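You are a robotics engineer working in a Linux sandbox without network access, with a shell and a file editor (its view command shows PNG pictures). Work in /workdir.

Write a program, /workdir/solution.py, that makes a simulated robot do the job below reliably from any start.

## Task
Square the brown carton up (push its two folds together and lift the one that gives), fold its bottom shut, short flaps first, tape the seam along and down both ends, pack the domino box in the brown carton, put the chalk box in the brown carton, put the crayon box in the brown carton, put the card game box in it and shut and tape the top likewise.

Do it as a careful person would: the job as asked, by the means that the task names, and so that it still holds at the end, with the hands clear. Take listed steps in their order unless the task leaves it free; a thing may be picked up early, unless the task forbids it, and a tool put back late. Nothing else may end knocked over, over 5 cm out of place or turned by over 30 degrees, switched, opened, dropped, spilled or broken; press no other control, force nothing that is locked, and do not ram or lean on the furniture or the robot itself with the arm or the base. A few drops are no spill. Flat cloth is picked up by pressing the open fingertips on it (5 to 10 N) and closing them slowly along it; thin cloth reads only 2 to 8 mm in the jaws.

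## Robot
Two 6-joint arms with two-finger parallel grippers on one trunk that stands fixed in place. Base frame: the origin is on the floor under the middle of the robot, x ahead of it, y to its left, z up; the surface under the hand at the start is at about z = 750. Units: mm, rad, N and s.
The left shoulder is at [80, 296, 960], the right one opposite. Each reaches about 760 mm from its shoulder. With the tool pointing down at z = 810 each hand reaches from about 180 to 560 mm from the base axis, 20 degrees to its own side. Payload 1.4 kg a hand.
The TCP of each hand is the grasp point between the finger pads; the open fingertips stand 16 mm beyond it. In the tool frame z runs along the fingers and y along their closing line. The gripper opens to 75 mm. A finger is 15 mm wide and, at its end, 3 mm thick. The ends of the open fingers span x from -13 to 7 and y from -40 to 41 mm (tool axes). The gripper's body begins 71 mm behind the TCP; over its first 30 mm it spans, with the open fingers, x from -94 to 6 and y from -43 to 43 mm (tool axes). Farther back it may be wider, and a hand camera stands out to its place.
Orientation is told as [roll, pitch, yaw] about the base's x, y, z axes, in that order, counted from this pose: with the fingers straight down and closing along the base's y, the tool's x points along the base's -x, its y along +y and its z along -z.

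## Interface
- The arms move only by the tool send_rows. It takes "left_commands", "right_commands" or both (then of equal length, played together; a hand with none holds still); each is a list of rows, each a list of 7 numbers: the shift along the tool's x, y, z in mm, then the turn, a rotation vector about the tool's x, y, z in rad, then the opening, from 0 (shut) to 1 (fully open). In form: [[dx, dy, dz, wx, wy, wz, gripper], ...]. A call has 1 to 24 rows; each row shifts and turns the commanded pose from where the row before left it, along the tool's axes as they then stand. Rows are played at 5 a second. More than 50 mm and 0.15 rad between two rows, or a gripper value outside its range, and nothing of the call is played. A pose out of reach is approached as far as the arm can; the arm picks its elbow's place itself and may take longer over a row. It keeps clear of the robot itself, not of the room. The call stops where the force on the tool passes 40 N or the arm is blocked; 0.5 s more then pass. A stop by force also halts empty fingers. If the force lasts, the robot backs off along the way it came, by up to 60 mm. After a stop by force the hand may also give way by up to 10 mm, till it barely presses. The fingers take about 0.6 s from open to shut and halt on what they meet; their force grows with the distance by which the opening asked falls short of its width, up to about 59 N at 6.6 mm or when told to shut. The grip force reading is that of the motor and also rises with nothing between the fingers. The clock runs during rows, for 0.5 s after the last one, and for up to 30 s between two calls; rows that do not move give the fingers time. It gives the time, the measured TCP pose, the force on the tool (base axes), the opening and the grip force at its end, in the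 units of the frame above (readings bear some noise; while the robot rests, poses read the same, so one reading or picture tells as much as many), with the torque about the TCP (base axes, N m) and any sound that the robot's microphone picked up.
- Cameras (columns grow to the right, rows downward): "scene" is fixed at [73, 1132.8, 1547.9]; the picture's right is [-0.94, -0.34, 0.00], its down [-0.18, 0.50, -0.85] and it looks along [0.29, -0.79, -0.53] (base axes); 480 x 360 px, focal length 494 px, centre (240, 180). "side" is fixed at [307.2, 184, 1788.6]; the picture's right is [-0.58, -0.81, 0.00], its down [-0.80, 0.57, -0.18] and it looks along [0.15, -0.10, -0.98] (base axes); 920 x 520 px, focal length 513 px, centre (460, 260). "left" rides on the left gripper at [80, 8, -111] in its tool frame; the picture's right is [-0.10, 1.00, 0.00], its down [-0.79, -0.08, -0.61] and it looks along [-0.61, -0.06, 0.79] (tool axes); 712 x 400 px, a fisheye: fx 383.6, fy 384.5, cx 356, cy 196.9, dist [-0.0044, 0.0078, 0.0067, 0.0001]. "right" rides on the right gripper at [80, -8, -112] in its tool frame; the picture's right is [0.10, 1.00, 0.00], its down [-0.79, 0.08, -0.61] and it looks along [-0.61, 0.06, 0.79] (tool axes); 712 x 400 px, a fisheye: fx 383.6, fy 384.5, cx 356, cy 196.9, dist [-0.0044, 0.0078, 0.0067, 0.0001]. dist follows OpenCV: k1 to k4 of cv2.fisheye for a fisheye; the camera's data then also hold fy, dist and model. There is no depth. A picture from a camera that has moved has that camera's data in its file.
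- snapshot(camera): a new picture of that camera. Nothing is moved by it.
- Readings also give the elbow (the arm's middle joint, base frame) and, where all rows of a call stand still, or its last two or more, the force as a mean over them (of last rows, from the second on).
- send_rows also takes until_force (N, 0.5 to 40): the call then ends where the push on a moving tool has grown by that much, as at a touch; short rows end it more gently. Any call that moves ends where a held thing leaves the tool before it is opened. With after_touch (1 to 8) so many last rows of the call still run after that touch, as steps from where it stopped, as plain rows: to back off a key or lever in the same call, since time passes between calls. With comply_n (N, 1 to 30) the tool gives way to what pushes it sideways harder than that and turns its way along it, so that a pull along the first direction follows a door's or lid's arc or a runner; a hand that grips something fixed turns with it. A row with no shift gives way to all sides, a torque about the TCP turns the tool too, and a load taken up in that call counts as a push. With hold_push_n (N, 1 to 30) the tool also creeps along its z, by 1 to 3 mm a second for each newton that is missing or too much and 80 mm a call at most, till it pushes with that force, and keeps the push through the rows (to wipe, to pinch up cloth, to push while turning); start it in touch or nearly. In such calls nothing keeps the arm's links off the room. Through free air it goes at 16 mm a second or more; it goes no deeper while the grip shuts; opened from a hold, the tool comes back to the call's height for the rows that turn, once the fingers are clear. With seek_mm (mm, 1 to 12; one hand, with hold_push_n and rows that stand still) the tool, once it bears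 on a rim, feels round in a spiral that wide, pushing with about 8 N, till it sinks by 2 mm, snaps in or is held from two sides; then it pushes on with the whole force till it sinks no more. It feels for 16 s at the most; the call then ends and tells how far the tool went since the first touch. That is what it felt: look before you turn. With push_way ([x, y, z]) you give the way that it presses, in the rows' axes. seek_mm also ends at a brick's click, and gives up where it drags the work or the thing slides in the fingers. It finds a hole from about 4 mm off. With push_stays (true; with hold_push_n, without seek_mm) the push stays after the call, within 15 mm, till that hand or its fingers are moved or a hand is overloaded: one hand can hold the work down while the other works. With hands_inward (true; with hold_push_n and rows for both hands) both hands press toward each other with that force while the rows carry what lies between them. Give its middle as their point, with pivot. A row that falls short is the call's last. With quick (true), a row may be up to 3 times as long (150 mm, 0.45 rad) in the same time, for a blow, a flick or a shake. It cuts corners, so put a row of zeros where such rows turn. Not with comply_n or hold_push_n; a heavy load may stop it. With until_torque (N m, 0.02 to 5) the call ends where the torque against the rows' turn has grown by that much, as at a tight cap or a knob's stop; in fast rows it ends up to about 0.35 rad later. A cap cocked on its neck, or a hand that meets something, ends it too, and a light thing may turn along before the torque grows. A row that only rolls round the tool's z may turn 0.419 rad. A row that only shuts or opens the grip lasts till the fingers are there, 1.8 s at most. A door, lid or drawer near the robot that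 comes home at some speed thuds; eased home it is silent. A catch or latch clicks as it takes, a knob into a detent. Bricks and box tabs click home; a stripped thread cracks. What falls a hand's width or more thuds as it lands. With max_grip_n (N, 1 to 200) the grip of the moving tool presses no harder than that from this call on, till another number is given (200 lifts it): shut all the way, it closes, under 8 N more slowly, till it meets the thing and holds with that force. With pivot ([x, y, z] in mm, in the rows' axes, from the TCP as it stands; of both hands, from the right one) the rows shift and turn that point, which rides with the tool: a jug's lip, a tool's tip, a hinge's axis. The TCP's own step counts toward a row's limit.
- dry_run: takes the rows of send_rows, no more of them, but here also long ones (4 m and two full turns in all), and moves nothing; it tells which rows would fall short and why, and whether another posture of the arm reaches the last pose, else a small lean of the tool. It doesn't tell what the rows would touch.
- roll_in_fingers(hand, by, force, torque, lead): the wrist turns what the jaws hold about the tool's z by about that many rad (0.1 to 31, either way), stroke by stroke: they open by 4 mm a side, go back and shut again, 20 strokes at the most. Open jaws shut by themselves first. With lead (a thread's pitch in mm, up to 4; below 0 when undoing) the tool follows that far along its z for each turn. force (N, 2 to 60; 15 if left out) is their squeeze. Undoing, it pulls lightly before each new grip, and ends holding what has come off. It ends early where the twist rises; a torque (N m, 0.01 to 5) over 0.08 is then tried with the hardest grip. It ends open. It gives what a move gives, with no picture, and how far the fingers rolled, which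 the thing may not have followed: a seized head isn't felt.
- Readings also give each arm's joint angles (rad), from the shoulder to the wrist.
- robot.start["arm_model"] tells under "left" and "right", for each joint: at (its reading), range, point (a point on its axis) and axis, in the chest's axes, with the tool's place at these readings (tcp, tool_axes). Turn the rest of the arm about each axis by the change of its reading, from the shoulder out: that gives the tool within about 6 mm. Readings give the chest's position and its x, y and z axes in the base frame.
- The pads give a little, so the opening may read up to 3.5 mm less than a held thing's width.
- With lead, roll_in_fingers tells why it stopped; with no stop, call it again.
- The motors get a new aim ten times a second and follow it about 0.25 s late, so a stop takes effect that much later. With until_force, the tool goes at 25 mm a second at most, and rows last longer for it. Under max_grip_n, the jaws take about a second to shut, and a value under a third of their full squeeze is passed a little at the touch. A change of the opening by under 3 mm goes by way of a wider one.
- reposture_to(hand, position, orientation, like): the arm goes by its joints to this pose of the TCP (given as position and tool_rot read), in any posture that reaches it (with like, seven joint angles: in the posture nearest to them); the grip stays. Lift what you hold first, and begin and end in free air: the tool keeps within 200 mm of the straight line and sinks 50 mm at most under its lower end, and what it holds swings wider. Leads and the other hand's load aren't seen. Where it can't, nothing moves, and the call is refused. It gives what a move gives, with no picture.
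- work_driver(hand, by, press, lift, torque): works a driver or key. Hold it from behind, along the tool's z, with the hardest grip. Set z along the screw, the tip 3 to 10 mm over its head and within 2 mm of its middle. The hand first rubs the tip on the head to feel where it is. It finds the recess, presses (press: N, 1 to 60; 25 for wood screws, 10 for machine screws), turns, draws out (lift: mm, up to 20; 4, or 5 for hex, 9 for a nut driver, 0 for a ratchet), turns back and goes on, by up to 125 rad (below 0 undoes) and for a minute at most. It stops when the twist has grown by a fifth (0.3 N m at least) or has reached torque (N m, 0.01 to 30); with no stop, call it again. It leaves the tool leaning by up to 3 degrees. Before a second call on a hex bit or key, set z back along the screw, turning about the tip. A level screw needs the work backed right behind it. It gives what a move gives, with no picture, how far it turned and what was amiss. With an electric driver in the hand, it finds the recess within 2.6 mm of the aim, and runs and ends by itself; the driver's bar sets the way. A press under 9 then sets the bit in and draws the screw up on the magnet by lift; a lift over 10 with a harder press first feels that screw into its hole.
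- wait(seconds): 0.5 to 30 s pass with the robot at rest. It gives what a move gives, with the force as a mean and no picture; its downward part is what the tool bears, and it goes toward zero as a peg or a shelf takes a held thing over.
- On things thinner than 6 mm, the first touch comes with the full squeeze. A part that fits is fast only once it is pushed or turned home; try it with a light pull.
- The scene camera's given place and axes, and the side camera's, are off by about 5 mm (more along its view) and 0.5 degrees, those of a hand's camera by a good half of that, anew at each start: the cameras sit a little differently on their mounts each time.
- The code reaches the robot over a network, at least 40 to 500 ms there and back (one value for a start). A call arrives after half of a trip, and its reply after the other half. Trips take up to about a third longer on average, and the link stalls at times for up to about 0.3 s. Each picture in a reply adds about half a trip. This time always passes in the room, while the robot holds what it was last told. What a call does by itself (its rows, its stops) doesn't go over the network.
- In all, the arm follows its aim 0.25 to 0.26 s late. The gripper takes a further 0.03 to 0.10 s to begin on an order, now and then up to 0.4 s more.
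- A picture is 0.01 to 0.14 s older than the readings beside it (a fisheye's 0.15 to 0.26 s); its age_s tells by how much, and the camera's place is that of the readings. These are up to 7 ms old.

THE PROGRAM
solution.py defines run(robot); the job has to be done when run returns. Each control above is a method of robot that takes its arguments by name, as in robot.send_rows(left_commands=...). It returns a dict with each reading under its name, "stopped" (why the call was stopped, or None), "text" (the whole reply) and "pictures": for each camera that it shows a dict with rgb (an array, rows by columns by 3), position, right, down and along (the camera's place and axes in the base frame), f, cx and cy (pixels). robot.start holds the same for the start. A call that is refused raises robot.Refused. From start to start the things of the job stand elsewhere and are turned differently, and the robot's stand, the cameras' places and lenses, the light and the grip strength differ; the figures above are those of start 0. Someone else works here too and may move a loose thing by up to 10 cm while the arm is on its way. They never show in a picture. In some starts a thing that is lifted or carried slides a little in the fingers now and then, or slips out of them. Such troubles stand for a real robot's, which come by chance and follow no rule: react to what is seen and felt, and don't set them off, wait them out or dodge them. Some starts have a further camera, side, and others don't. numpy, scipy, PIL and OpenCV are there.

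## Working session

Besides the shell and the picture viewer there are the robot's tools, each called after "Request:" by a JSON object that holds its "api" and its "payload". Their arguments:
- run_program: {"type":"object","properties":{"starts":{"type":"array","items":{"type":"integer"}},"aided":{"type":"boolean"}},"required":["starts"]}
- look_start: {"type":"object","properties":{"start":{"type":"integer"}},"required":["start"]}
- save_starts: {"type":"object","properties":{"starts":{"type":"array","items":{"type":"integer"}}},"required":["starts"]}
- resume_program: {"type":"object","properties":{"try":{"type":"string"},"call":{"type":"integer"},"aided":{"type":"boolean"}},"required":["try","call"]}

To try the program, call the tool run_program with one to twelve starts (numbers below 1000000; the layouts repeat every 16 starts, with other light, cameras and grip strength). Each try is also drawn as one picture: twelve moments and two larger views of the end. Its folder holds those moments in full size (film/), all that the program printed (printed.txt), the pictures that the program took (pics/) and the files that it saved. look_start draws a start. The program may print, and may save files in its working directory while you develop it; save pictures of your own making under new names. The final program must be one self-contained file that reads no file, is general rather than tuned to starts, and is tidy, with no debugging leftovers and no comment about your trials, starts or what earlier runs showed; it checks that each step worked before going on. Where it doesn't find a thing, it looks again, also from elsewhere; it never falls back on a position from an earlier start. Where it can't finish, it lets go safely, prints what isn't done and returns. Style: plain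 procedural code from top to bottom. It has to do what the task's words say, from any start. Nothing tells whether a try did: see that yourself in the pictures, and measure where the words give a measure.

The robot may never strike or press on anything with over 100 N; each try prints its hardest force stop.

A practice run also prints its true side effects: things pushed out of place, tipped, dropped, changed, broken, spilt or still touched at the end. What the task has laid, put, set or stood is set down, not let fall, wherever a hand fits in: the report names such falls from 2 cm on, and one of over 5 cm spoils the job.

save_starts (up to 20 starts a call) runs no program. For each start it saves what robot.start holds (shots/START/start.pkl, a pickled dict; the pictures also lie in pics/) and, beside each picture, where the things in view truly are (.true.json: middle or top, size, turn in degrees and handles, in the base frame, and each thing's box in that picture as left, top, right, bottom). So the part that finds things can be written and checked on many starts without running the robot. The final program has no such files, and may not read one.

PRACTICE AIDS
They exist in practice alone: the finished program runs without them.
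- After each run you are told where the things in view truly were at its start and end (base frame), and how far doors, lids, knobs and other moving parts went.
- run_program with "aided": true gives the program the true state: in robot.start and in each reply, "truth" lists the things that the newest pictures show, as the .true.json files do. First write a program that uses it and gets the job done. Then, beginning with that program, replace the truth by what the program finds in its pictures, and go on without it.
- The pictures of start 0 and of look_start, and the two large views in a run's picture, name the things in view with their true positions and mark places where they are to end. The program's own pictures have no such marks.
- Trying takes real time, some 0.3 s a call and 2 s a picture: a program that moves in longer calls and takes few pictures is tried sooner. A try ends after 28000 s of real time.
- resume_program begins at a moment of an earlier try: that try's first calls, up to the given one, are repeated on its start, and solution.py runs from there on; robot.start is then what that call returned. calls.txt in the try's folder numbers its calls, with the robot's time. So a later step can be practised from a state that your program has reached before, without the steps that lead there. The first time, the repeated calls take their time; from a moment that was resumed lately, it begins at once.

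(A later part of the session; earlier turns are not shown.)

```bash
cd /workdir && sed -n 1,520p src/c_steps.py
```

```text
# ---------------------------------------------------------------- setbacks

def back_off():
    """Take both hands up and away from the work, and put what they still hold back where they took it."""
    for hand in HANDS:
        if jaw_width(hand) < 12 or not len(arms['held'][hand]):
            arms['load'][hand], arms['held'][hand] = None, []
            with suppress(Stopped):
                set_jaws(hand, min(1., jaw_width(hand) / 75 + 0.25))
    for hand in HANDS:
        aim = arms['aim'][hand]
        if aim[0][2] < 1000:
            with suppress(Stopped):
                move(step=15, **{hand: [backed(aim, 25), hover(hand, backed(aim, 25), max(50., world['bulk'][3] + 30 - aim[0][2]))]})
        regain_pose(hand)
    if arms['load']['right']:
        put_gun_down(*world['gun'])
    for hand in HANDS:
        if len(arms['held'][hand]):
            set_box_down(hand, arms['source'][hand])
    withdraw(*HANDS)


def attempt(step, *details):
    """Carry out a step; if it is cut short, get clear so that it can be tried again."""
    try:
        step(*details)
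    except Stopped:
        try:
            back_off()
        except Stopped:
            back_off()


# ---------------------------------------------------------------- loose boxes

def outline(centre, yaw, size, spacing=15.):
    xs = np.linspace(-size[0] / 2, size[0] / 2, int(size[0] / spacing) + 2)
    ys = np.linspace(-size[1] / 2, size[1] / 2, int(size[1] / spacing) + 2)
    return flat(centre) + np.array([(x, y, 0) for x in xs for y in ys]) @ about_z(yaw).T


def gap(points, area):
    """How far the nearest of the points lies outside a rectangle (centre, yaw, size)."""
    centre, yaw, size = area
    beyond = np.abs((points - centre) @ about_z(yaw))[..., :2] - np.array(size[:2]) / 2
    return (np.linalg.norm(np.maximum(beyond, 0), axis=-1) + np.minimum(beyond.max(axis=-1), 0)).min(axis=-1)


def on_board(points):
    centre, yaw = world['board']
    return (np.array(BOARD_SIZE) / 2 - np.abs((points - centre) @ about_z(yaw))[..., :2]).min(axis=(-1, -2))


def box_areas(but=None):
    return [(*world['boxes'][name], world['sizes'][name]) for name in world['boxes'] if name != but]


def gun_areas(hub, yaw):
    turn = about_z(yaw)
    return [(hub, yaw, (112, 112)), (hub + turn @ vec(80, -42, 0), yaw - 25, (95, 55)),
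            (hub + turn @ vec(-115, -25, 0), yaw, (135, 30))]


def work_areas():
    """Where the carton is tipped and turned, and the gap before it that is too narrow for a hand."""
    spot = world['spot']
    return [(spot, 90, (236, 268)), (spot, 122, (240, 180)), (spot, TAPING_HEADING, (240, 180)),
            (spot + vec(0, -235, 0), 0, (150, 70)), (vec(175, spot[1], 0), 0, (70, 260))]


def box_tool(yaw, pitch=0., tilt=0.):
    """Tool axes over a box, with the camera toward yaw and lowered by pitch."""
    return about_z(yaw) @ about_x(tilt) @ about_y(pitch) @ np.diag([1., -1., -1.])


def box_grip(name, centre, yaw, pitch, tilt, along):
    _, width, height = world['sizes'][name]
    return (flat(centre) + heading(yaw) * along + UP * (BOARD_TOP + max(height, 28) - 1),
            box_tool(yaw, pitch, tilt), min(1., (width + 26) / 75), ZERO)


def hand_room(aim, bulk, but):
    """Free room round a hand that is down on the board."""
    tips = aim[0] + block((-26, -aim[2] * 37.5 - 6, 0), (7, aim[2] * 37.5 + 6, 0)) @ aim[1].T
    hand = aim[0] + HAND_OUTLINE @ aim[1].T
    from_robot = min((distance_to_block(hand, *BEAM) - np.where(HAND_OUTLINE[:, 0] < -40, 34, 14)).min(),
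                     distance_to_block(tips, *BEAM).min() - 17,
                     *(np.linalg.norm((hand - base)[:, :2], axis=1).min() - 105 for base in ARM_BASE.values()))
    return min([gap(tips, area) for area in box_areas(but) + gun_areas(*world['gun'])]
               + [distance_to_block(hand, *obstacle).min() - 12 for obstacle in (bulk, left_fence())]
               + [from_robot - min(arms['caution'], 10)])


def choose_grip(name, centre, yaw, packing, hands, bulk):
    """The cost, hand and attitude (yaw, pitch, tilt) of the best grip on a box, or None."""
    along, wanted = grip_style(name, packing)
    choices = []
    for hand in hands:
        for way in (yaw, yaw + 180):
            for pitch, tilt in sorted(((pitch, tilt) for pitch in (-8, 0, 8, 14, 20) for tilt in (0, 6, -6, 12, -12)),
                                      key=lambda angles: abs(angles[0] - wanted) + 2 * abs(angles[1])):
                aim = box_grip(name, centre, way, pitch, tilt, along)
                if margin(hand, aim) > 0.12 and hand_room(aim, bulk, name) > 0:
                    cost = abs(pitch - wanted) + 2 * abs(tilt) + np.linalg.norm(flat(centre - ARM_BASE[hand])) / 10
                    choices.append((cost - 10 * min(margin(hand, aim), 0.4), hand, (way, pitch, tilt)))
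                    break
    return min(choices, default=None)


def grip_style(name, packing):
    """How far from its middle a box is held, and the hand's pitch.

    To be packed it is held by one end, so that the other hangs lower and is set down first.
    """
    return (BOXES[name][0] / 2 - 15, PACKING[name][1]) if packing else (0., 0)


def approach(hand, aim, height):
    make_way(hand, aim)
    swing(**{hand: hover(hand, aim, height + 30)})
    move(rest=1, **{hand: [hover(hand, aim, height)]})


def lift_away(hand):
    move(step=40, **{hand: [hover(hand, arms['aim'][hand], 80)]})


def box_stays(name, hand, slack):
    expected = world['boxes'][name][0]
    return see_box(name, hand) and np.linalg.norm(world['boxes'][name][0] - expected) < slack


def pushing_aims(name, way, travel, clearance):
    """A hand that can come down behind a box and push it, and its aims from and to; or None."""
    centre, yaw = world['boxes'][name]
    rear = (outline(ZERO, yaw, world['sizes'][name]) @ way).min()
    for turn, pitch, hand in product((0, 180, 90, -90, 30, -30, 150, -150, 60, -60, 120, -120), (12, -8), HANDS):
        tool = box_tool(bearing(way) + turn, pitch)
        behind = centre + way * (rear - (block((-13, -13, 0), (7, 13, 0)) @ tool.T @ way).max()) + UP * (BOARD_TOP + 10)
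        aims = [within_reach(hand, fingertip(behind + way * spot, tool, 0.25, edge=0)) for spot in (-clearance, travel)]
        if aims[0][1][2, 2] < -0.6 and all(margin(hand, aim) > 0.1 and hand_room(aim, world['bulk'], name) > 0 for aim in aims):
            return hand, *aims
    return None


def push_box(name, packing):
    """Push a box that cannot be gripped where it lies to a place where it can; gives the hand."""
    centre, yaw = world['boxes'][name]
    points = outline(centre, yaw, world['sizes'][name])
    others = box_areas(name) + gun_areas(*world['gun']) + [world['footprint']]
    choices = []
    for skew, travel in product(range(0, 360, 15), (30, 45, 60, 80, 110, 150)):
        shift = heading(yaw + skew) * travel
        room = min([gap(points + shift * share, area) for area in others for share in (0.5, 1)] + [on_board(points + shift) + 10])
        if room > 0:
            choices += [(travel + 2 * abs(wrapped(skew, 90)) - 5 * min(room, 15) - 6 * clearance, skew, travel, clearance)
                        for clearance in (15, 5, -10)]
    for _, skew, travel, clearance in sorted(choices):
        way = heading(yaw + skew)
        plan = (choose_grip(name, centre + way * travel * 0.85, yaw, packing, HANDS, world['bulk'])
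                and pushing_aims(name, way, travel, clearance))
        if plan:
            hand, start, end = plan
            approach(hand, (*start[:2], 1., ZERO), 80)
            if box_stays(name, hand, 12):
                above = hover(hand, shifted(start, world['boxes'][name][0] - centre), 45)
                move(**{hand: [above]})
                move(step=12, **{hand: [shifted(start, world['boxes'][name][0] - centre + flat(settle(hand, above)))]})
                move(step=12, rest=1, **{hand: [end]})
                world['boxes'][name] = centre + way * travel, yaw
            return hand
    raise Trouble(f'the {name} is out of reach')


def holds_box(name, hand):
    return -6 < jaw_width(hand) - world['sizes'][name][1] < 4


def grip_box(name, hand, attitude, along):
    """Come down on a box, looking on the way whether it still lies there, and lift it; gives whether that worked."""
    def grip():
        centre, yaw = world['boxes'][name]
        return box_grip(name, centre, attitude[0] + wrapped(yaw - attitude[0], 180), *attitude[1:], along)

    approach(hand, grip(), 100)
    if not box_stays(name, hand, 30):
        return False
    for slack in (7, 13, 16):
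        if margin(hand, grip()) < 0 or hand_room(grip(), world['bulk'], name) < -10:
            return False
        above, expected = hover(hand, grip(), 40), world['boxes'][name][0]
        move(**{hand: [above]})
        offset = flat(settle(hand, above))
        if not box_stays(name, hand, 25):
            return False
        if (abs((world['boxes'][name][0] - expected) @ about_z(world['boxes'][name][1]))[:2] < (slack, 7)).all():
            break
    else:
        return False
    aim = arms['source'][hand] = grip()
    move(step=15, rest=1, **{hand: [shifted(aim, offset)]})
    if (pose(hand)[0] - aim[0])[2] > 14:
        return False
    settle(hand, aim, 4.)
    set_jaws(hand, 0., BOX_GRIP)
    if not holds_box(name, hand):
        set_jaws(hand, aim[2])
        return False
    arms['held'][hand] = (box_corners(name, *world['boxes'][name]) - aim[0]) @ aim[1]
    move(step=20, **{hand: [hover(hand, (*aim[:2], 0., ZERO), 55)]})
    if not holds_box(name, hand):
        raise Stopped(f'the {name} has slipped')
    return True


def pick_box(name, packing, hands=HANDS):
    """Grip a box and lift it; gives the hand and its pitch."""
    for _ in range(6):
        choice = (choose_grip(name, *world['boxes'][name], packing, hands, world['bulk'])
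                  or choose_grip(name, *world['boxes'][name], packing, HANDS, world['bulk']))
        if choice is None:
            hand = push_box(name, packing)
        else:
            _, hand, attitude = choice
            if grip_box(name, hand, attitude, grip_style(name, packing)[0]):
                arms['caution'] = 0
                return hand, attitude[1]
        lift_away(hand)
        seen = see_box(name, hand)
        withdraw(hand)
        if not seen:
            find_box(name)
    raise Trouble(f'the {name} could not be gripped')


def set_box_down(hand, aim):
    holding = (*aim[:2], 0., ZERO)
    approach(hand, holding, 60)
    move(step=15, rest=1, **{hand: [shifted(holding, flat(settle(hand, hover(hand, holding, 60))) - UP * 2)]})
    arms['held'][hand] = []
    set_jaws(hand, aim[2])
    lift_away(hand)
    withdraw(hand)


def parking_place(name, hand, pitch, areas):
    """The cost, centre and yaw of a free place outside the areas from which a box can later be packed."""
    start = world['boxes'][name][0]
    hub, gun_yaw = world['gun']
    solid = box_areas(name) + gun_areas(hub, gun_yaw)
    standing = world['spot'], 90, (LENGTH + 20, WIDTH + 20), BOARD_TOP + 175
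    centres = outline(*world['board'], BOARD_SIZE, 15.)
    choices = []
    for yaw in range(0, 180, 15):
        points = centres[:, None] + outline(ZERO, yaw, world['sizes'][name], 25.)
        cost = (np.linalg.norm(centres - flat(start), axis=1) + 40 * np.maximum(0, 5 - on_board(points))
                - 40 * np.minimum(np.min([gap(points, area) for area in solid], axis=0), 20)
                - 20 * np.minimum(np.min([gap(points, area) for area in areas], axis=0), 15)
                - 3 * np.minimum(gap(points, (hub - heading(gun_yaw) * 50, gun_yaw, (220, 110))), 50))
        choices += [(cost[k], tuple(centres[k]), yaw) for k in range(len(centres))
                    if np.linalg.norm(flat(centres[k] - ARM_BASE[hand])) < 530]
    for cost, centre, yaw in sorted(choices)[:1500]:
        for way in (yaw, yaw - 180):
            aim = box_grip(name, vec(*centre), way, pitch, 0, 0)
            if margin(hand, aim) > 0.2 and hand_room(aim, world['bulk'], name) > 0 and choose_grip(
                    name, vec(*centre), way, True, HANDS, standing):
                return cost, vec(*centre), way
    return np.inf, start, world['boxes'][name][1]


def move_box_clear(name, areas):
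    hand = min(HANDS, key=lambda hand: parking_place(name, hand, 0, areas)[0])
    hand, pitch = pick_box(name, False, [hand])
    _, centre, yaw = parking_place(name, hand, pitch, areas)
    set_box_down(hand, box_grip(name, centre, yaw, pitch, 0, 0))


def clear_areas(areas, also_taken=()):
    """Move the boxes that lie in some areas out of them."""
    for name in BOXES:
        for slack in (0, 8, 16):
            if min(gap(outline(*world['boxes'][name], world['sizes'][name]), area) for area in areas) < -slack:
                attempt(move_box_clear, name, areas + list(also_taken))
                find_box(name)


# ---------------------------------------------------------------- squaring up

def flat_area(centre, yaw, room=0.):
    """The flat carton, from the middle of the long wall that it lies on."""
    return centre - heading(yaw + 90) * 70, yaw, (241 + 2 * room, 340 + 2 * room)


def fold_areas(centre, yaw):
    """Where the fingers come down beside the flat carton's two folds."""
    turn = about_z(yaw)
    return [(centre + turn @ vec(0, 130, 0), yaw, (70, 60)), (centre + turn @ vec(45, 190, 0), yaw, (110, 80)),
            (centre + turn @ vec(20, -262, 0), yaw, (90, 44))]


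def swept_areas(goal, goal_yaw):
    """Where the flat carton and the fingers pass on its way to a goal."""
    start, start_yaw, _ = world['tube']
    places = [(start + (goal - start) * share, start_yaw + (goal_yaw - start_yaw) * share) for share in (0, 0.5, 1)]
    return ([flat_area(*place, 12) for place in places[1:]]
            + [(centre + about_z(yaw) @ vec(8, side * 190 - 70, 0), yaw, (60, 44)) for centre, yaw in places for side in (1, -1)])


def squaring_place():
    """The nearest place on the board where both arms have room and can push hard on the folds."""
    centre, yaw, _ = world['tube']
    board = world['board'][0]
    nearest = max(385., board[0] - 75)
    goal = vec(np.clip(centre[0], nearest, nearest + 20), np.clip(centre[1], -25, min(105., board[1] + 85)), 0)
    return (centre, yaw) if np.linalg.norm(goal - centre) < 22 and abs(yaw) < 7 else (goal, 0.)


def at_folds(centre, yaw, out=0., up=2., push=0., press=0.):
    """Upright shut fingers of both hands at the flat carton's two folds."""
    across = heading(yaw + 90)
    return {hand: within_reach(hand, fingertip(flat(centre) + across * (SIDE[hand] * (173 + out) - 70) + UP * (BOARD_TOP + up),
                                               box_tool(yaw + 180), 0., -across * SIDE[hand] * push - UP * press), -across)
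            for hand in HANDS}


def hover_both(station, height):
    return {hand: hover(hand, aim, height) for hand, aim in station.items()}


def slide_flat_carton(goal, goal_yaw):
    """Take the flat carton lightly between its folds and draw it over the board."""
    centre, yaw, _ = world['tube']
    swing(**hover_both(at_folds(centre, yaw, 18), 110))
    move_both([at_folds(centre, yaw, 18, 50)], step=25)
    if not tube_stays():
        raise Stopped('the carton has been moved')
    move_both([at_folds(centre, yaw, 18, 17)], step=25)
    move_both([at_folds(centre, yaw, 18, -4)], step=3.5)
    move_both([at_folds(centre, yaw, push=3, press=1.5), at_folds(centre, yaw, push=7, press=1)], step=6, rest=1)
    move_both([at_folds(centre + (goal - centre) * share, yaw + (goal_yaw - yaw) * share, up=5, push=7)
               for share in np.linspace(0, 1, 5)], step=10, rest=2)
    move_both([at_folds(goal, goal_yaw, up=4), at_folds(goal, goal_yaw, 14, 10)], step=12)
    move_both([hover_both(at_folds(goal, goal_yaw, 18), 90)])
    world['tube'] = goal, goal_yaw, 0.
    withdraw(*HANDS)


def corner_offset(angle):
    """From the right-hand fold on the board to the corner that rises, in the lying carton's axes."""
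    return vec(0, -140 * cos(radians(angle)), 140 * sin(radians(angle)))


def at_left_fold(turn, point, force=ZERO, lean=48.):
    tool = turn @ about_x(-lean) @ np.diag([-1., 1., -1.])
    return within_reach('left', fingertip(point, tool, 0., turn @ force), -turn[:, 1])


def at_right_fold(turn, point, force=ZERO, risen=0.):
    tool = turn @ axes(vec(0.05 + 0.35 * risen, 0.09, -1), vec(-1, 0, 0))
    return within_reach('right', fingertip(point, tool, 0., turn @ force), -turn[:, 1])


def left_fold():
    centre, yaw, _ = world['tube']
    return about_z(yaw), flat(centre) + UP * BOARD_TOP + heading(yaw + 90) * 100


def felt(hand, point, way):
    """The point, moved along a way to where the hand's fingers are."""
    return point + way * ((tip_position(hand) - point) @ way)


def open_tube(lean):
    """Push the two folds together and lift the right one, which gives, until the walls stand."""
    turn, fold = left_fold()
    across = turn[:, 1]

    def left(point, force=ZERO):
        return at_left_fold(turn, point, force, lean)

    def lower_to(height):
        move(step=25, left=[left(fold + across * 18 + UP * height)], right=[at_right_fold(turn, corner - across * 18 + UP * height)])

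    corner = fold + turn @ (corner_offset(world['tube'][2]) - vec(0, 200, 0)) * vec(1, 1, 0)
    swing(left=left(fold + across * 18 + UP * 110), right=at_right_fold(turn, corner - across * 18 + UP * 110))
    lower_to(50)
    if not tube_stays():
        raise Stopped('the carton has been moved')
    lower_to(17)
    move(step=3.5, left=[left(fold + across * 18 - UP * 5)], right=[at_right_fold(turn, corner - across * 18 - UP * 4)])
    move(step=6, rest=1, left=[left(fold + UP * 2, vec(0, -4, -2.5))], right=[at_right_fold(turn, corner + UP * 2, vec(0, 4, -1.5))])
    fold, corner = felt('left', fold, across), felt('right', corner, across)
    if abs((fold - corner) @ across - 342) > 16:
        raise Stopped('the folds are not between the hands')

    def raise_corner(stations, step):
        lefts, rights = [], []
        for angle, push in stations:
            way = unit(vec(0, 200, 0) - corner_offset(angle))
            lefts.append(left(fold + UP * 2, vec(0, -push * way[1], -2)))
            rights.append(at_right_fold(turn, corner + across * 140 + turn @ corner_offset(angle) + UP * (3 - angle / 8),
                                        way * push, min(1., angle / 70)))
        move(step=step, rest=1, left=lefts, right=rights)

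    raise_corner(((0, 12),), 14)
    hard = min(33., hardest_push('right', across))
    raise_corner(((4, 22), (5, hard), (5, hard), (7, hard), (9, hard), (9, hard), (15, 24), (22, 17), (30, 12), (42, 9)), 15)
    if np.linalg.norm(tip_position('left') - tip_position('right')) > 331:
        raise_corner(((22, 12), (3, 8)), 14)
        lower_to(5)
        raise Stopped('the fold does not give')
    raise_corner(((60, 6), (78, 5), (95, 4.5)), 14)
    fold = felt('left', fold, across)
    move(step=16, rest=1, left=[left(fold + UP * 2, vec(0, 0, -2))],
         right=[at_right_fold(turn, fold + turn @ corner_offset(angle) - UP * 8 - across * (200 + back), ZERO, 1.)
                for angle, back in ((70, 0), (50, 5), (35, 15), (20, 30))])
    move(left=[left(fold + across * 20 + UP * 40), left(fold + across * 45 + UP * 90)], right=[hover('right', arms['aim']['right'], 70)])
    note_carton(LYING, [*(fold - across * 100)[:2], world['tube'][1], 50.])
    withdraw(*HANDS)


def set_creases(most):
    """Fold the walls well past square, so that they stay square when they spring back."""
    turn, fold = left_fold()
    across, sprung = turn[:, 1], world['tube'][2]
    tool = turn @ axes(vec(0.25, 0.58, -1), vec(-1, 0, 0))

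    def hook(angle, force=ZERO, up=0., back=0.):
        lead = fold + turn @ corner_offset(angle) + UP * (7 + up) + across * (36 - 200 - back)
        return within_reach('right', fingertip(lead - tool[:, 1] * 21.5, tool, 40 / 75, turn @ force), -tool[:, 1])

    def prop(out, up, force=ZERO):
        return at_left_fold(turn, fold + across * out + UP * up, force, 40.)

    swing(left=prop(45, 100), right=hook(sprung, up=65, back=15))
    move(left=[prop(20, 50), prop(14, 17)], right=[hook(sprung, up=45, back=15), hook(sprung, up=25, back=15)])
    move(step=4, left=[prop(10, -3)], right=[hook(sprung, up=3, back=15)])
    move(step=12, rest=1, left=[prop(2, 2, vec(0, 0, -2))], right=[hook(sprung, up=3)])
    move(step=12, rest=1, left=[prop(0, 2, vec(0, -3, -2))],
         right=[hook(angle, vec(0, 2, 0), 2) for angle in np.arange(sprung + 12, 75, 15)]
         + [hook(max(80, sprung), vec(0, 3, -1)), hook(95, vec(0, 3, -6))])
    fold = felt('left', fold, across) - across * 2
    move(step=20, rest=1, left=[prop(90, 75)], right=[hook(95, vec(0, 2, -6))])
    move(step=12, rest=1, right=[hook(angle, vec(0, 1.5, -6)) for angle in np.linspace(100, most, 4)])
    dwell(CREASE_TIME)
    move(step=12, rest=1, right=[hook(angle, -UP * push) for angle, push in ((120, 5), (112, 4), (95, 3))]
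         + [hook(85, up=8, back=12), hook(75, up=30, back=25)])
    move(right=[hover('right', arms['aim']['right'], 50)])
    note_carton(LYING, [*(fold - across * 100)[:2], world['tube'][1], 85.])
    withdraw(*HANDS)


def place_flat_carton():
    """Make room for the work and bring the flat carton to where it can be squared."""
    for _ in range(3):
        centre, yaw, _ = world['tube']
        goal, goal_yaw = squaring_place()
        swept = swept_areas(goal, goal_yaw) if goal is not centre else []
        clear_areas(work_areas() + fold_areas(goal, goal_yaw) + swept, [flat_area(centre, yaw)])
        if not swept:
            break
        attempt(slide_flat_carton, goal, goal_yaw)
        see_carton(LYING)


def square_up():
    leans, overs = [48, 48, 53, 44, 50, 46], [135, 142, 146]
    while world['tube'][2] < (80 if len(overs) > 1 else 74):
        if not leans or not overs:
            raise Trouble('the carton does not stay square')
        if world['tube'][2] < 15:
            place_flat_carton()
            attempt(open_tube, leans.pop(0))
        else:
            attempt(set_creases, overs.pop(0))
        see_carton(LYING)


# ---------------------------------------------------------------- turning the carton over

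def pointing_in(hand):
    """Tool axes of a hand that points at the carton from its own side."""
    return leaning(heading(-92 * SIDE[hand]), 60) @ about_z(-60 * SIDE[hand])


def clamp_aim(hand, centre, turn, force=0., out=0.):
    """A hand on its short wall: the right on two fingers that turn with the carton, the left on one point."""
    outward = turn[:, 1] * SIDE[hand]
    point = centre + outward * (LENGTH / 2 + 1 + out)
    if hand == 'left':
        return fingertip(point, pointing_in(hand), 0., -outward * force)
    forward = turn @ about_y(32)[:, 0]
    tool = axes(forward * sin(radians(32)) - outward * cos(radians(32)), -forward - outward)
    return fingertip(point, tool, 62 / 75, -outward * force, 4.)


def tip_over(centre, way, low, high):
    """Clamp the carton between its short walls, lift it, tip it a quarter forward and set it down.

    low and high are its extent from the centre: (ahead, up).
    """
    rise = max(0., BOARD_TOP + 88 - centre[2])
    centre, goal, yaw = centre + UP * rise, world['spot'] + vec(rise, 0, 0), way - 90
    corners = block((low[0], -LENGTH / 2, low[1] - rise), (high[0], LENGTH / 2, high[1] - rise))

    def clamps(middle, turn, force=0., out=0.):
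        return {hand: clamp_aim(hand, middle, turn, force, out) for hand in HANDS}

    while abs(yaw) > 4 and margin('right', clamps(centre, about_z(yaw), out=38)['right']) < 0.08:
        yaw *= 0.8
    turn = about_z(yaw)
    swing(**hover_both(clamps(centre, turn, out=38), 50))
    move_both([clamps(centre, turn, out=20)])
    move_both([clamps(centre, turn, 1.), clamps(centre, turn, CLAMP_FORCE)], step=6, rest=1)
    stations = []
    for share in np.linspace(0, 1, 11):
        turn = about_z(yaw * (1 - share) ** 2) @ about_y(90 * share)
        middle = flat(centre + (goal - centre) * share) + UP * (BOARD_TOP + 26 - (corners @ turn[2]).min())
        stations.append(clamps(middle, turn, CLAMP_FORCE))
```

```bash
cd /workdir && sed -n 520,1015p src/c_steps.py
```

```text
        stations.append(clamps(middle, turn, CLAMP_FORCE))
    move_both(stations, step=22, rest=1)
    middle = middle - UP * 28
    move_both([clamps(middle, turn, CLAMP_FORCE), clamps(middle, turn, 1.)], step=6, rest=1)
    move_both([hover_both(clamps(middle, turn, out=15), 8), hover_both(clamps(middle, turn, out=35), 45)], step=12)
    world['carton'] = world['spot'], 90.
    world['bulk'] = world['spot'] + vec(high[1] + low[1], 0, 0) / 2, 0, (high[1] - low[1], LENGTH), BOARD_TOP + high[0] - low[0]
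    withdraw(*HANDS)


def stand_bottom_up():
    for _ in range(3):
        centre, yaw, angle = world['tube']
        attempt(tip_over, centre + UP * (BOARD_TOP + 2) + about_z(yaw) @ corner_offset(angle) / 2, yaw + 90, (-121, -72), (121, 72))
        see_carton(BOTTOM_UP_Z, LYING)
        if world['posture'] == BOTTOM_UP_Z:
            return
        square_up()
    raise Trouble('the carton does not stand')


def turn_crosswise(level):
    """Push at two opposite corners until the short walls face the arms again."""
    centre, start = world['carton']

    def corners(share, out=0., up=0.):
        way = start + (90 - start) * share
        middle = centre + (world['spot'] - centre) * share + UP * (level + up)
        return {hand: fingertip(middle + SIDE[hand] * (heading(way) * (LENGTH / 2 + 1 + out) + heading(way - 90) * 48 * np.sign(start - 90)),
                                pointing_in(hand)) for hand in HANDS}

    swing(**corners(0, 45, 60))
    move_both([corners(0, 25)])
    move_both([corners(share) for share in np.linspace(0, 1, 7)], step=10, rest=1)
    move_both([corners(1, 20), corners(1, 35, 60)], step=20)
    world['carton'] = world['spot'], 90.
    world['bulk'] = *world['carton'], (LENGTH, WIDTH), level + 53
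    withdraw(*HANDS)


def turn_upright():
    repeat(turn_crosswise, BOTTOM_UP_Z, lambda: abs(world['carton'][1] - 90) / 12, 'the carton does not turn')
    for _ in range(5):
        centre, way = world['carton']
        if world['posture'] == BOTTOM_UP_Z:
            attempt(tip_over, centre + UP * BOTTOM_UP_Z, way, (-73, -121), (73, 53))
            see_carton(ON_SIDE, BOTTOM_UP_Z)
        else:
            attempt(tip_over, centre - heading(way - 90) * 22 + UP * (BOARD_TOP + 73), way, (-99, -73), (75, 73))
            see_carton(UPRIGHT_Z, ON_SIDE)
        if world['posture'] == UPRIGHT_Z:
            return
    raise Trouble('the carton does not stand upright')


# ---------------------------------------------------------------- flaps

def carton_axes(level):
    """The middle of the upper rim, the way along the seam toward the near end, and the way across it."""
    centre, way = world['carton']
    return flat(centre) + UP * (level + HEIGHT / 2), heading(way), heading(way - 90)


def on_flap(hinge, inward, angle, tool, force=0., off=0.):
    """Shut fingers on the outside of a flap that is folded in by an angle."""
    c, s = cos(radians(angle)), sin(radians(angle))
    normal = UP * s - inward * c
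    return fingertip(hinge + (UP * c + inward * s) * 55 + normal * (2 + off), tool, 0., -normal * force,
                     np.interp(angle, [30, 80], [-10, 4]))


def fold_short_flaps(level):
    """Fold both in against each other and hold them well past level, so that they stay down."""
    rim, along, _ = carton_axes(level)
    pointing = {'left': heading(180 + max(90., bearing(along))), 'right': heading(min(90., bearing(along)))}

    def press(angle, force=0., off=0.):
        lean = np.interp(angle, [0, 45, 90, 125], [55, 45, 33, 28])
        return {hand: on_flap(rim + along * SIDE[hand] * LENGTH / 2, -along * SIDE[hand], angle,
                              leaning(pointing[hand], lean), force, off) for hand in HANDS}

    swing(**{hand: hover(hand, aim, 45) for hand, aim in press(0, off=45).items()})
    move_both([press(0, off=30)])
    move_both([press(0, off=5), press(20, 2), press(45, 4)], step=12, rest=1)
    move_both([press(70, 5), press(90, 5), press(110, 5), press(125, 4), press(136, 4)], step=12, rest=1)
    dwell(CREASE_TIME)
    move_both([press(110), press(90), press(70), press(45, off=5), press(20, off=40)], step=18)
    world['flaps'][level] = [0., 87., 0., 87.]
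    withdraw(*HANDS)


def turn_for_taping(level):
    """Take the carton by a standing long flap and swing it round so that the gun can run along its seam."""
    def grip(centre, way, up, opening):
        point = flat(centre) + UP * (level + HEIGHT / 2 + 48 + up) + heading(way - 90) * WIDTH / 2 + heading(way) * 30
        return within_reach('left', (point, leaning(-heading(way), 45), opening, ZERO), -heading(way))

    centre, way = world['carton']
    goal = world['spot']
    swing(left=grip(centre, way, 65, 0.8))
    move(step=20, rest=1, left=[grip(centre, way, 0, 0.8)])
    set_jaws('left', 0., 200)
    move(step=15, turn=0.1, rest=2, left=[grip(centre + (goal - centre) * k, way + (TAPING_HEADING - way) * k, 3 * (k < 1), 0.)
                                          for k in np.linspace(0, 1, 9)])
    set_jaws('left', 0.6)
    move(left=[grip(goal, TAPING_HEADING, 75, 0.6)])
    world['carton'] = goal, TAPING_HEADING
    world['bulk'] = *world['carton'], (LENGTH, WIDTH), level + 121
    withdraw('left')


def fold_long_flaps(level):
    """Fold both shut and hold them a while; they spring back about halfway."""
    rim, _, across = carton_axes(level)
    pointing = {'left': heading(265), 'right': across}

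    def press(angle, force=0., off=0.):
        lean = np.interp(angle, [0, 90], [54, 50])
        return {hand: on_flap(rim + UP * 3.5 + across * SIDE[hand] * WIDTH / 2, -across * SIDE[hand], angle,
                              leaning(pointing[hand], lean), force, off) for hand in HANDS}

    swing(**{hand: hover(hand, aim, 50) for hand, aim in press(0, off=50).items()})
    move_both([press(0, off=30)])
    for angle, force in ((5, 2), (20, 6), (35, 8), (50, 9), (65, 10), (80, 10), (92, 11)):
        move_both([press(angle, force)], step=10, rest=1)
    dwell(CREASE_TIME)
    move_both([press(70, 2), press(50, off=5), press(35, off=25)], step=15)
    world['flaps'][level] = SPRUNG
    world['bulk'] = *world['carton'], (LENGTH, WIDTH), rim[2] + 50
    withdraw(*HANDS)


def repeat(step, level, miss, complaint):
    """Do a step on the standing carton until it is seen to miss its goal by little enough, 1 being the usual bound."""
    for bound in (1., 1.3, 1.7):
        attempt(step, level)
        see_carton(level)
        if miss() < bound:
            return
    raise Trouble(complaint)


def fold_flaps(level):
    repeat(fold_short_flaps, level, lambda: (90 - min(world['flaps'][level][1::2])) / 18, 'the short flaps do not stay folded')
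    repeat(turn_for_taping, level, lambda: max(abs(world['carton'][1] - TAPING_HEADING) / 6,
                                               np.linalg.norm(world['carton'][0] - world['spot']) / 18), 'the carton does not turn')
    repeat(fold_long_flaps, level, lambda: (55 - min(world['flaps'][level][::2])) / 17, 'the long flaps do not stay folded')


# ---------------------------------------------------------------- tape gun

def gun_grip(way, lean):
    """The hand's place and axes in the gun's axes."""
    return GUN_HANDLE - vec(10 * (way < 0), 0, 0), axes(vec(sin(radians(lean)), 0, -cos(radians(lean))), vec(way, 0, 0))


def gun_aim(roller, gun, grip, opening=0., force=ZERO):
    place, tool = gun_grip(*grip)
    return roller + gun @ place, gun @ tool, opening, force


def lying_gun_aim(hub, yaw, grip, opening=0.):
    return gun_aim(flat(hub) + UP * GUN_LYING_Z - about_z(yaw) @ GUN_HUB, about_z(yaw), grip, opening)


def gun_margin(hub, yaw, grip):
    aim = lying_gun_aim(hub, yaw, grip)
    return min(margin('right', aim), margin('right', backed(aim, 45)) + 0.06)


def roller_position():
    position, tool = pose('right')
    place, grip = gun_grip(*TAPING_GRIP)
    return position - tool @ grip.T @ place


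def holds_gun():
    return 15 < jaw_width('right') < 30


def bear_gun(grip):
    place, tool = gun_grip(*grip)
    world['gun grip'], world['gun home'] = grip, world['gun home'] or world['gun']
    arms['load']['right'] = 3.7, tool.T @ (vec(-115, 55, 0) - place), tool.T @ -place
    arms['held']['right'] = (GUN_OUTLINE - place) @ tool


def gun_lies_at(hub, yaw, slack):
    return np.linalg.norm(world['gun'][0] - hub) < slack and abs(wrapped(world['gun'][1] - yaw)) < 0.6 * slack


def grip_gun(grip):
    """Look at the lying gun from above, grip its handle and lift it a little."""
    for _ in range(4):
        hub, yaw = world['gun']
        outward = bearing(hub - ARM_BASE['right'])
        approach('right', lying_gun_aim(hub, outward + np.clip(wrapped(yaw - outward), -60, 60), CARRYING_GRIP, 1.), 120)
        if see_gun() and gun_lies_at(hub, yaw, 30):
            aim = lying_gun_aim(*world['gun'], grip, 0.75)
            clear = within_reach('right', backed(aim, 90))
            swing(right=clear)
            move(right=[backed(aim, 45)])
            offset = flat(settle('right', backed(aim, 45)))
            if handle_stays():
                move(step=15, rest=2, right=[shifted(aim, offset - UP * 2)])
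                set_jaws('right', 0., 200)
                if holds_gun():
                    bear_gun(grip)
                    move(step=15, rest=1, right=[shifted(lying_gun_aim(*world['gun'], grip), UP * 45)])
                    return
                set_jaws('right', 0.75)
            move(right=[clear])
        lift_away('right')
        withdraw('right')
        find_gun()
    raise Trouble('the tape gun could not be gripped')


def lay_gun(hub, yaw):
    aim, held = lying_gun_aim(hub, yaw, world['gun grip']), arms['aim']['right']
    if np.linalg.norm(aim[0] - held[0]) > 200 or np.linalg.norm(turn_between(aim[1], held[1])) > 1.4:
        swing(right=hover('right', aim, 110))
    move(step=20, turn=0.1, right=[shifted(aim, UP * 45)])
    move(step=8, rest=1, right=[shifted(aim, flat(settle('right', shifted(aim, UP * 45))))])
    arms['load']['right'], arms['held']['right'] = None, []
    set_jaws('right', 0.)
    set_jaws('right', 0.75)
    move(right=[backed(arms['aim']['right'], 100)])
    world['gun'] = hub, yaw


def regrip_place(*grips):
    """A free place near the gun's own where it lies so turned that the hand can take it with either grip."""
    hub, yaw = world['gun home']
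    taken = box_areas() + work_areas()
    choices = []
    for shift in outline(ZERO, 0, (200, 100), 20.):
        for turned in range(int(yaw), int(yaw) + 100, 5):
            if on_board((hub + shift)[None]) > 42 and all(gun_margin(hub + shift, turned, grip) > 0.2 for grip in grips):
                points = np.vstack([outline(*area, 25.) for area in gun_areas(hub + shift, turned)])
                room = min(gap(points, area) for area in taken)
                choices.append((np.linalg.norm(shift) / 10 + (turned - yaw) / 3 - 2 * min(room, 25), tuple(hub + shift), turned))
    if not choices:
        raise Trouble('there is no place to turn the tape gun')
    _, place, turned = min(choices)
    return vec(*place), turned


def take_gun(grip):
    """Take the gun with a grip, after turning it on the board if the hand cannot get round it so."""
    for _ in range(3):
        if gun_margin(*world['gun'], grip) > 0.05:
            grip_gun(grip)
            return
        other = max(GUN_GRIPS, key=lambda other: min(0.15, gun_margin(*world['gun'], other)))
        grip_gun(other)
        lay_gun(*regrip_place(grip, other))
    raise Trouble('the tape gun could not be taken')


def put_gun_down(hub, yaw):
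    lay_gun(hub, yaw)
    lift_away('right')
    withdraw('right')


def carry_gun_home():
    take_gun(CARRYING_GRIP)
    lay_gun(*world['gun home'])
    lift_away('right')
    swing(right=watch_aim('right', world['gun home'][0]))


def put_gun_back():
    for _ in range(5):
        if gun_lies_at(*world['gun home'], 25):
            return
        attempt(carry_gun_home)
        find_gun()
    raise Trouble('the tape gun does not lie in its place')


# ---------------------------------------------------------------- taping

def seam_aim(level, spot, height, pitch, push=0., press=0., offset=ZERO):
    """The roller at a spot along the seam and a height over it, pushing along the seam and pressing down."""
    rim, along, _ = carton_axes(level)
    c, s = cos(radians(pitch)), sin(radians(pitch))
    nose, back = -along * c - UP * s, UP * c - along * s
    return gun_aim(rim + along * spot + UP * (5.3 + height) + offset, np.column_stack([nose, back, np.cross(nose, back)]),
                   TAPING_GRIP, force=along * push - UP * press)


def astride_seam(level, up=0., force=ZERO):
    rim, along, _ = carton_axes(level)
    return fingertip(rim + along * 70 + UP * (5.2 + up), leaning(-along, 38), 0.9, force, 7.)


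def beside_seam(level, up=0., force=ZERO):
    rim, along, across = carton_axes(level)
    return fingertip(rim + across * 53 + UP * (5.2 + up), leaning(about_z(-45) @ -along, 47) @ about_z(-50), 0., force, 7.)


def run_tape(level, aside):
    """Roll one strip up the far end, along the seam and down the near end, and cut it."""
    rim, along, across = carton_axes(level)
    firm, against = [astride_seam(level, 0, -UP * 17)], [astride_seam(level, 0, -UP * 18 - along * 4)]
    swing(left=astride_seam(level, 75))
    move(step=10, rest=1, left=[astride_seam(level, 30)] + firm, right=[seam_aim(level, -155, 40, 80)])
    error = roller_error(level)
    if abs(error) > 18:
        raise Stopped('the tape gun has slid in the fingers')
    lane, lead = across * (aside - error) + UP * 2, ZERO

    def roll(step, *stations, **hold):
        nonlocal lead
        move(step=step, rest=1, right=[seam_aim(level, *station, offset=lane + lead) for station in stations], **hold)
        lead = across * np.clip((lead - 0.7 * (roller_position() - rim - lane)) @ across, -15, 15)

    roll(25, (-145, -52, 80))
    roll(10, (-122, -52, 80))
    roll(8, (-116, -52, 80, 6), left=against)
    lane = lane + along * np.clip((roller_position() - rim - lane) @ along + 115, -12, 12)
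    roll(6, (-116, -25, 80, 6, -1))
    roll(6, (-116, 0, 80, 6, -1))
    roll(8, (-118, 4, 80, 1), (-120, 42, 78), left=firm)
    lane = lane - across * 3.5
    roll(8, (-106, 42, 76, 1))
    landing = -104 + max(0., -96 - (roller_position() - rim - lane) @ along)
    roll(6, (landing, 18, 76, 1))
    roll(6, (landing + 5, 12.5, 76, 1, 7))
    roll(6, (-68, 12.5, 76, 2, 7))
    firm, against = [beside_seam(level, 0, -UP * 15)], [beside_seam(level, 0, -UP * 18 + along * 4)]
    move(step=15, left=[astride_seam(level, 22)])
    move(step=15, rest=1, left=[beside_seam(level, 25)] + firm)
    for spot, pitch in ((-35, 66), (-5, 57), (15, 52), (38, 48), (60, 45)):
        roll(8, (spot, 12.5, pitch, 2, 7))
    ahead = (roller_position() - rim - lane) @ along - 60
    roll(8, (87 - ahead, 12.5, 44, 2, 7))
    roll(8, (98, 18, 44), (130, 24, 44), (130, -16, 42))
    lead = lead + across * 4
    roll(6, (116, -16, 38, -7), left=against)
    roll(6, (116, -34, 38, -7, 1))
    roll(6, (116, -52, 38, -7, 1))
    roll(6, (116, -52, 52, -3))
    roll(10, (142, -50, 52), left=firm)
    roll(20, (138, 85, 56))
    move(step=20, left=[beside_seam(level, 20), backed(beside_seam(level, 20), 90)])
    move(right=[seam_aim(level, 0, 85, 62), seam_aim(level, -150, 85, 80)])
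    withdraw('left')


def apply_tape(level, aside):
    take_gun(TAPING_GRIP)
    move(step=25, right=[hover('right', arms['aim']['right'], 90)])
    swing(right=seam_aim(level, -160, 75, 80))
    run_tape(level, aside)
    put_gun_down(*world['gun'])


def is_taped(level):
    """Whether tape is seen along the seam and down both ends; the right hand goes to look at the far end."""
    views = see_taped_carton(level)
    rim, along, across = carton_axes(level)
    swing(right=within_reach('right', (rim - along * 190 - across * 120 + UP * 85, box_tool(bearing(-across) + 45), 1., ZERO)))
    views += look(('right',))
    withdraw('right')
    lanes = [rim + across * aside for aside in (-8, 0, 8)]
    stretches = [[lane + along * spot + UP * 5 for lane in lanes for spot in range(-90, 91, 15)]]
    stretches += [[lane + along * end * (LENGTH / 2 + 1) - UP * depth for lane in lanes for depth in (10, 20, 30, 40)]
                  for end in (1, -1)]
    world['debug'] = [colour_share(views, 'tape', np.array(points)) for points in stretches]
    return min(colour_share(views, 'tape', np.array(points)) for points in stretches) > 0.7


def tape_seam(level):
    for aside in (0, 0, 5, -5, 0):
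        attempt(apply_tape, level, aside)
        taped, laid = is_taped(level), world['gun']
        if not taped:
            world['flaps'][level] = SPRUNG
            see_carton(level)
        find_gun()
        if world['gun home'] and not gun_lies_at(*laid, 50):
            put_gun_back()
        if taped:
            return
    raise Trouble('the tape does not lie as it should')


# ---------------------------------------------------------------- packing

def slot_aims(hand, slot, floor):
    """The way of a held box from above the open carton down to its slot, as deep as the hand's camera clears the flaps."""
    rim, along, across = carton_axes(UPRIGHT_Z)
    way = bearing(-across)

    def at(share, z, aside):
        tool = box_tool(way, 0, -12 * share * slot / 58)
        return within_reach(hand, (flat(rim) + along * slot * share - across * aside + UP * z, tool, 0., ZERO))

    underside = arms['held'][hand][::2]
    centred = -underside[:, 0].mean()
    low = max(BOARD_TOP + 62, BOARD_TOP + 6 + floor - (underside @ at(1, 820, 40)[1][2]).min())
    return [at(0.2, z, centred) for z in (1012, 975, 935)] + [at(0.2, 888, 40), at(0.3, 852, 40), at(1, 846, 39), at(1, low, 39)]


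def put_in_carton(name):
    slot = PACKING[name][0]
    floor = 2 + sum(world['sizes'][other][2] for other in BOXES if other not in world['boxes'] and PACKING[other][0] == slot)
    hand, _ = pick_box(name, True)
    lift_away(hand)
    aims = slot_aims(hand, slot, floor)
    make_way(hand, aims[0])
    swing(**{hand: aims[0]})
    offset = flat(settle(hand, aims[0]))
    move(step=15, **{hand: [shifted(aim, offset) for aim in aims[1:4]]})
    offset = flat(settle(hand, aims[3]))
    move(step=10, rest=1, **{hand: [shifted(aim, offset) for aim in aims[4:]]})
    offset = flat(settle(hand, aims[-1], 4.))
    opening = (world['sizes'][name][1] + 10) / 75
    arms['held'][hand] = []
    set_jaws(hand, opening)
    move(step=20, **{hand: [(*shifted(aim, offset)[:2], opening, ZERO) for aim in aims[-2::-1]]})


def is_packed(name):
    """Whether a box is seen in the carton by the nearer hand's camera, from one side or else from another."""
    rim, _, across = carton_axes(UPRIGHT_Z)
    hand = min(HANDS, key=lambda hand: np.linalg.norm(arms['aim'][hand][0] - rim))
    inside = outline(*world['carton'], (LENGTH - 20, WIDTH - 20), 8.) + UP * (BOARD_TOP + 35)
    for facing, pitch in ((bearing(-across), -30), (60 * SIDE[hand], -15)):
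        aim = within_reach(hand, (flat(rim) + heading(facing) * 20 + UP * 1012, box_tool(facing, pitch), 1., ZERO))
        make_way(hand, aim)
        swing(**{hand: aim})
        share = colour_share(look((hand, 'side')), name, inside)
        if share > 0.025:
            break
    withdraw(hand)
    world['debug'] = share
    return share > 0.025


def pack_box(name):
    for _ in range(4):
        attempt(put_in_carton, name)
        packed = is_packed(name)
        see_carton(UPRIGHT_Z)
        if packed:
            del world['boxes'][name]
            return
        find_box(name)
    raise Trouble(f'the {name} does not get into the carton')


# ---------------------------------------------------------------- the job

def prepare():
    survey()
    board = world['board'][0]
    world['spot'] = vec(max(405., board[0] - 95), min(15., board[1] + 85), 0)


def begin(robot):
    world.update({'board': None, 'spot': vec(405, 0, 0), 'boxes': {}, 'sizes': dict(BOXES), 'gun home': None,
                  'tube': None, 'carton': None, 'bulk': NOTHING, 'shape': NO_SHAPE,
                  'flaps': {BOTTOM_UP_Z: [0.] * 4, UPRIGHT_Z: [0.] * 4}, 'faults': {camera: np.zeros(12) for camera in CAMERAS}})
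    arms.update(robot=robot, reply=robot.start, cameras=list(robot.start['pictures']), astray=set(), caution=0, sent={}, aim={}, source={},
                load={hand: None for hand in HANDS}, held={hand: [] for hand in HANDS})
    for hand in HANDS:
        accept_pose(hand, min(1., jaw_width(hand) / 75))


JOB = [('find the things', prepare),
       ('square the carton up', square_up),
       ('stand it bottom up', stand_bottom_up),
       ('fold the bottom shut', partial(fold_flaps, BOTTOM_UP_Z)),
       ('tape the bottom', partial(tape_seam, BOTTOM_UP_Z)),
       ('turn the carton upright', turn_upright),
       *[(f'pack the {name}', partial(pack_box, name)) for name in BOXES],
       ('fold the top shut', partial(fold_flaps, UPRIGHT_Z)),
       ('tape the top', partial(tape_seam, UPRIGHT_Z)),
       ('put the tape gun back', put_gun_back)]


def run(robot):
    begin(robot)
    for number, (_, step) in enumerate(JOB):
        try:
            step()
        except (Trouble, robot.Refused) as trouble:
            with suppress(Trouble, robot.Refused):
                back_off()
            print(f'Gave up ({trouble}). Not done:', '; '.join(words for words, _ in JOB[number:]))
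            return
    print('All steps are done.')
```

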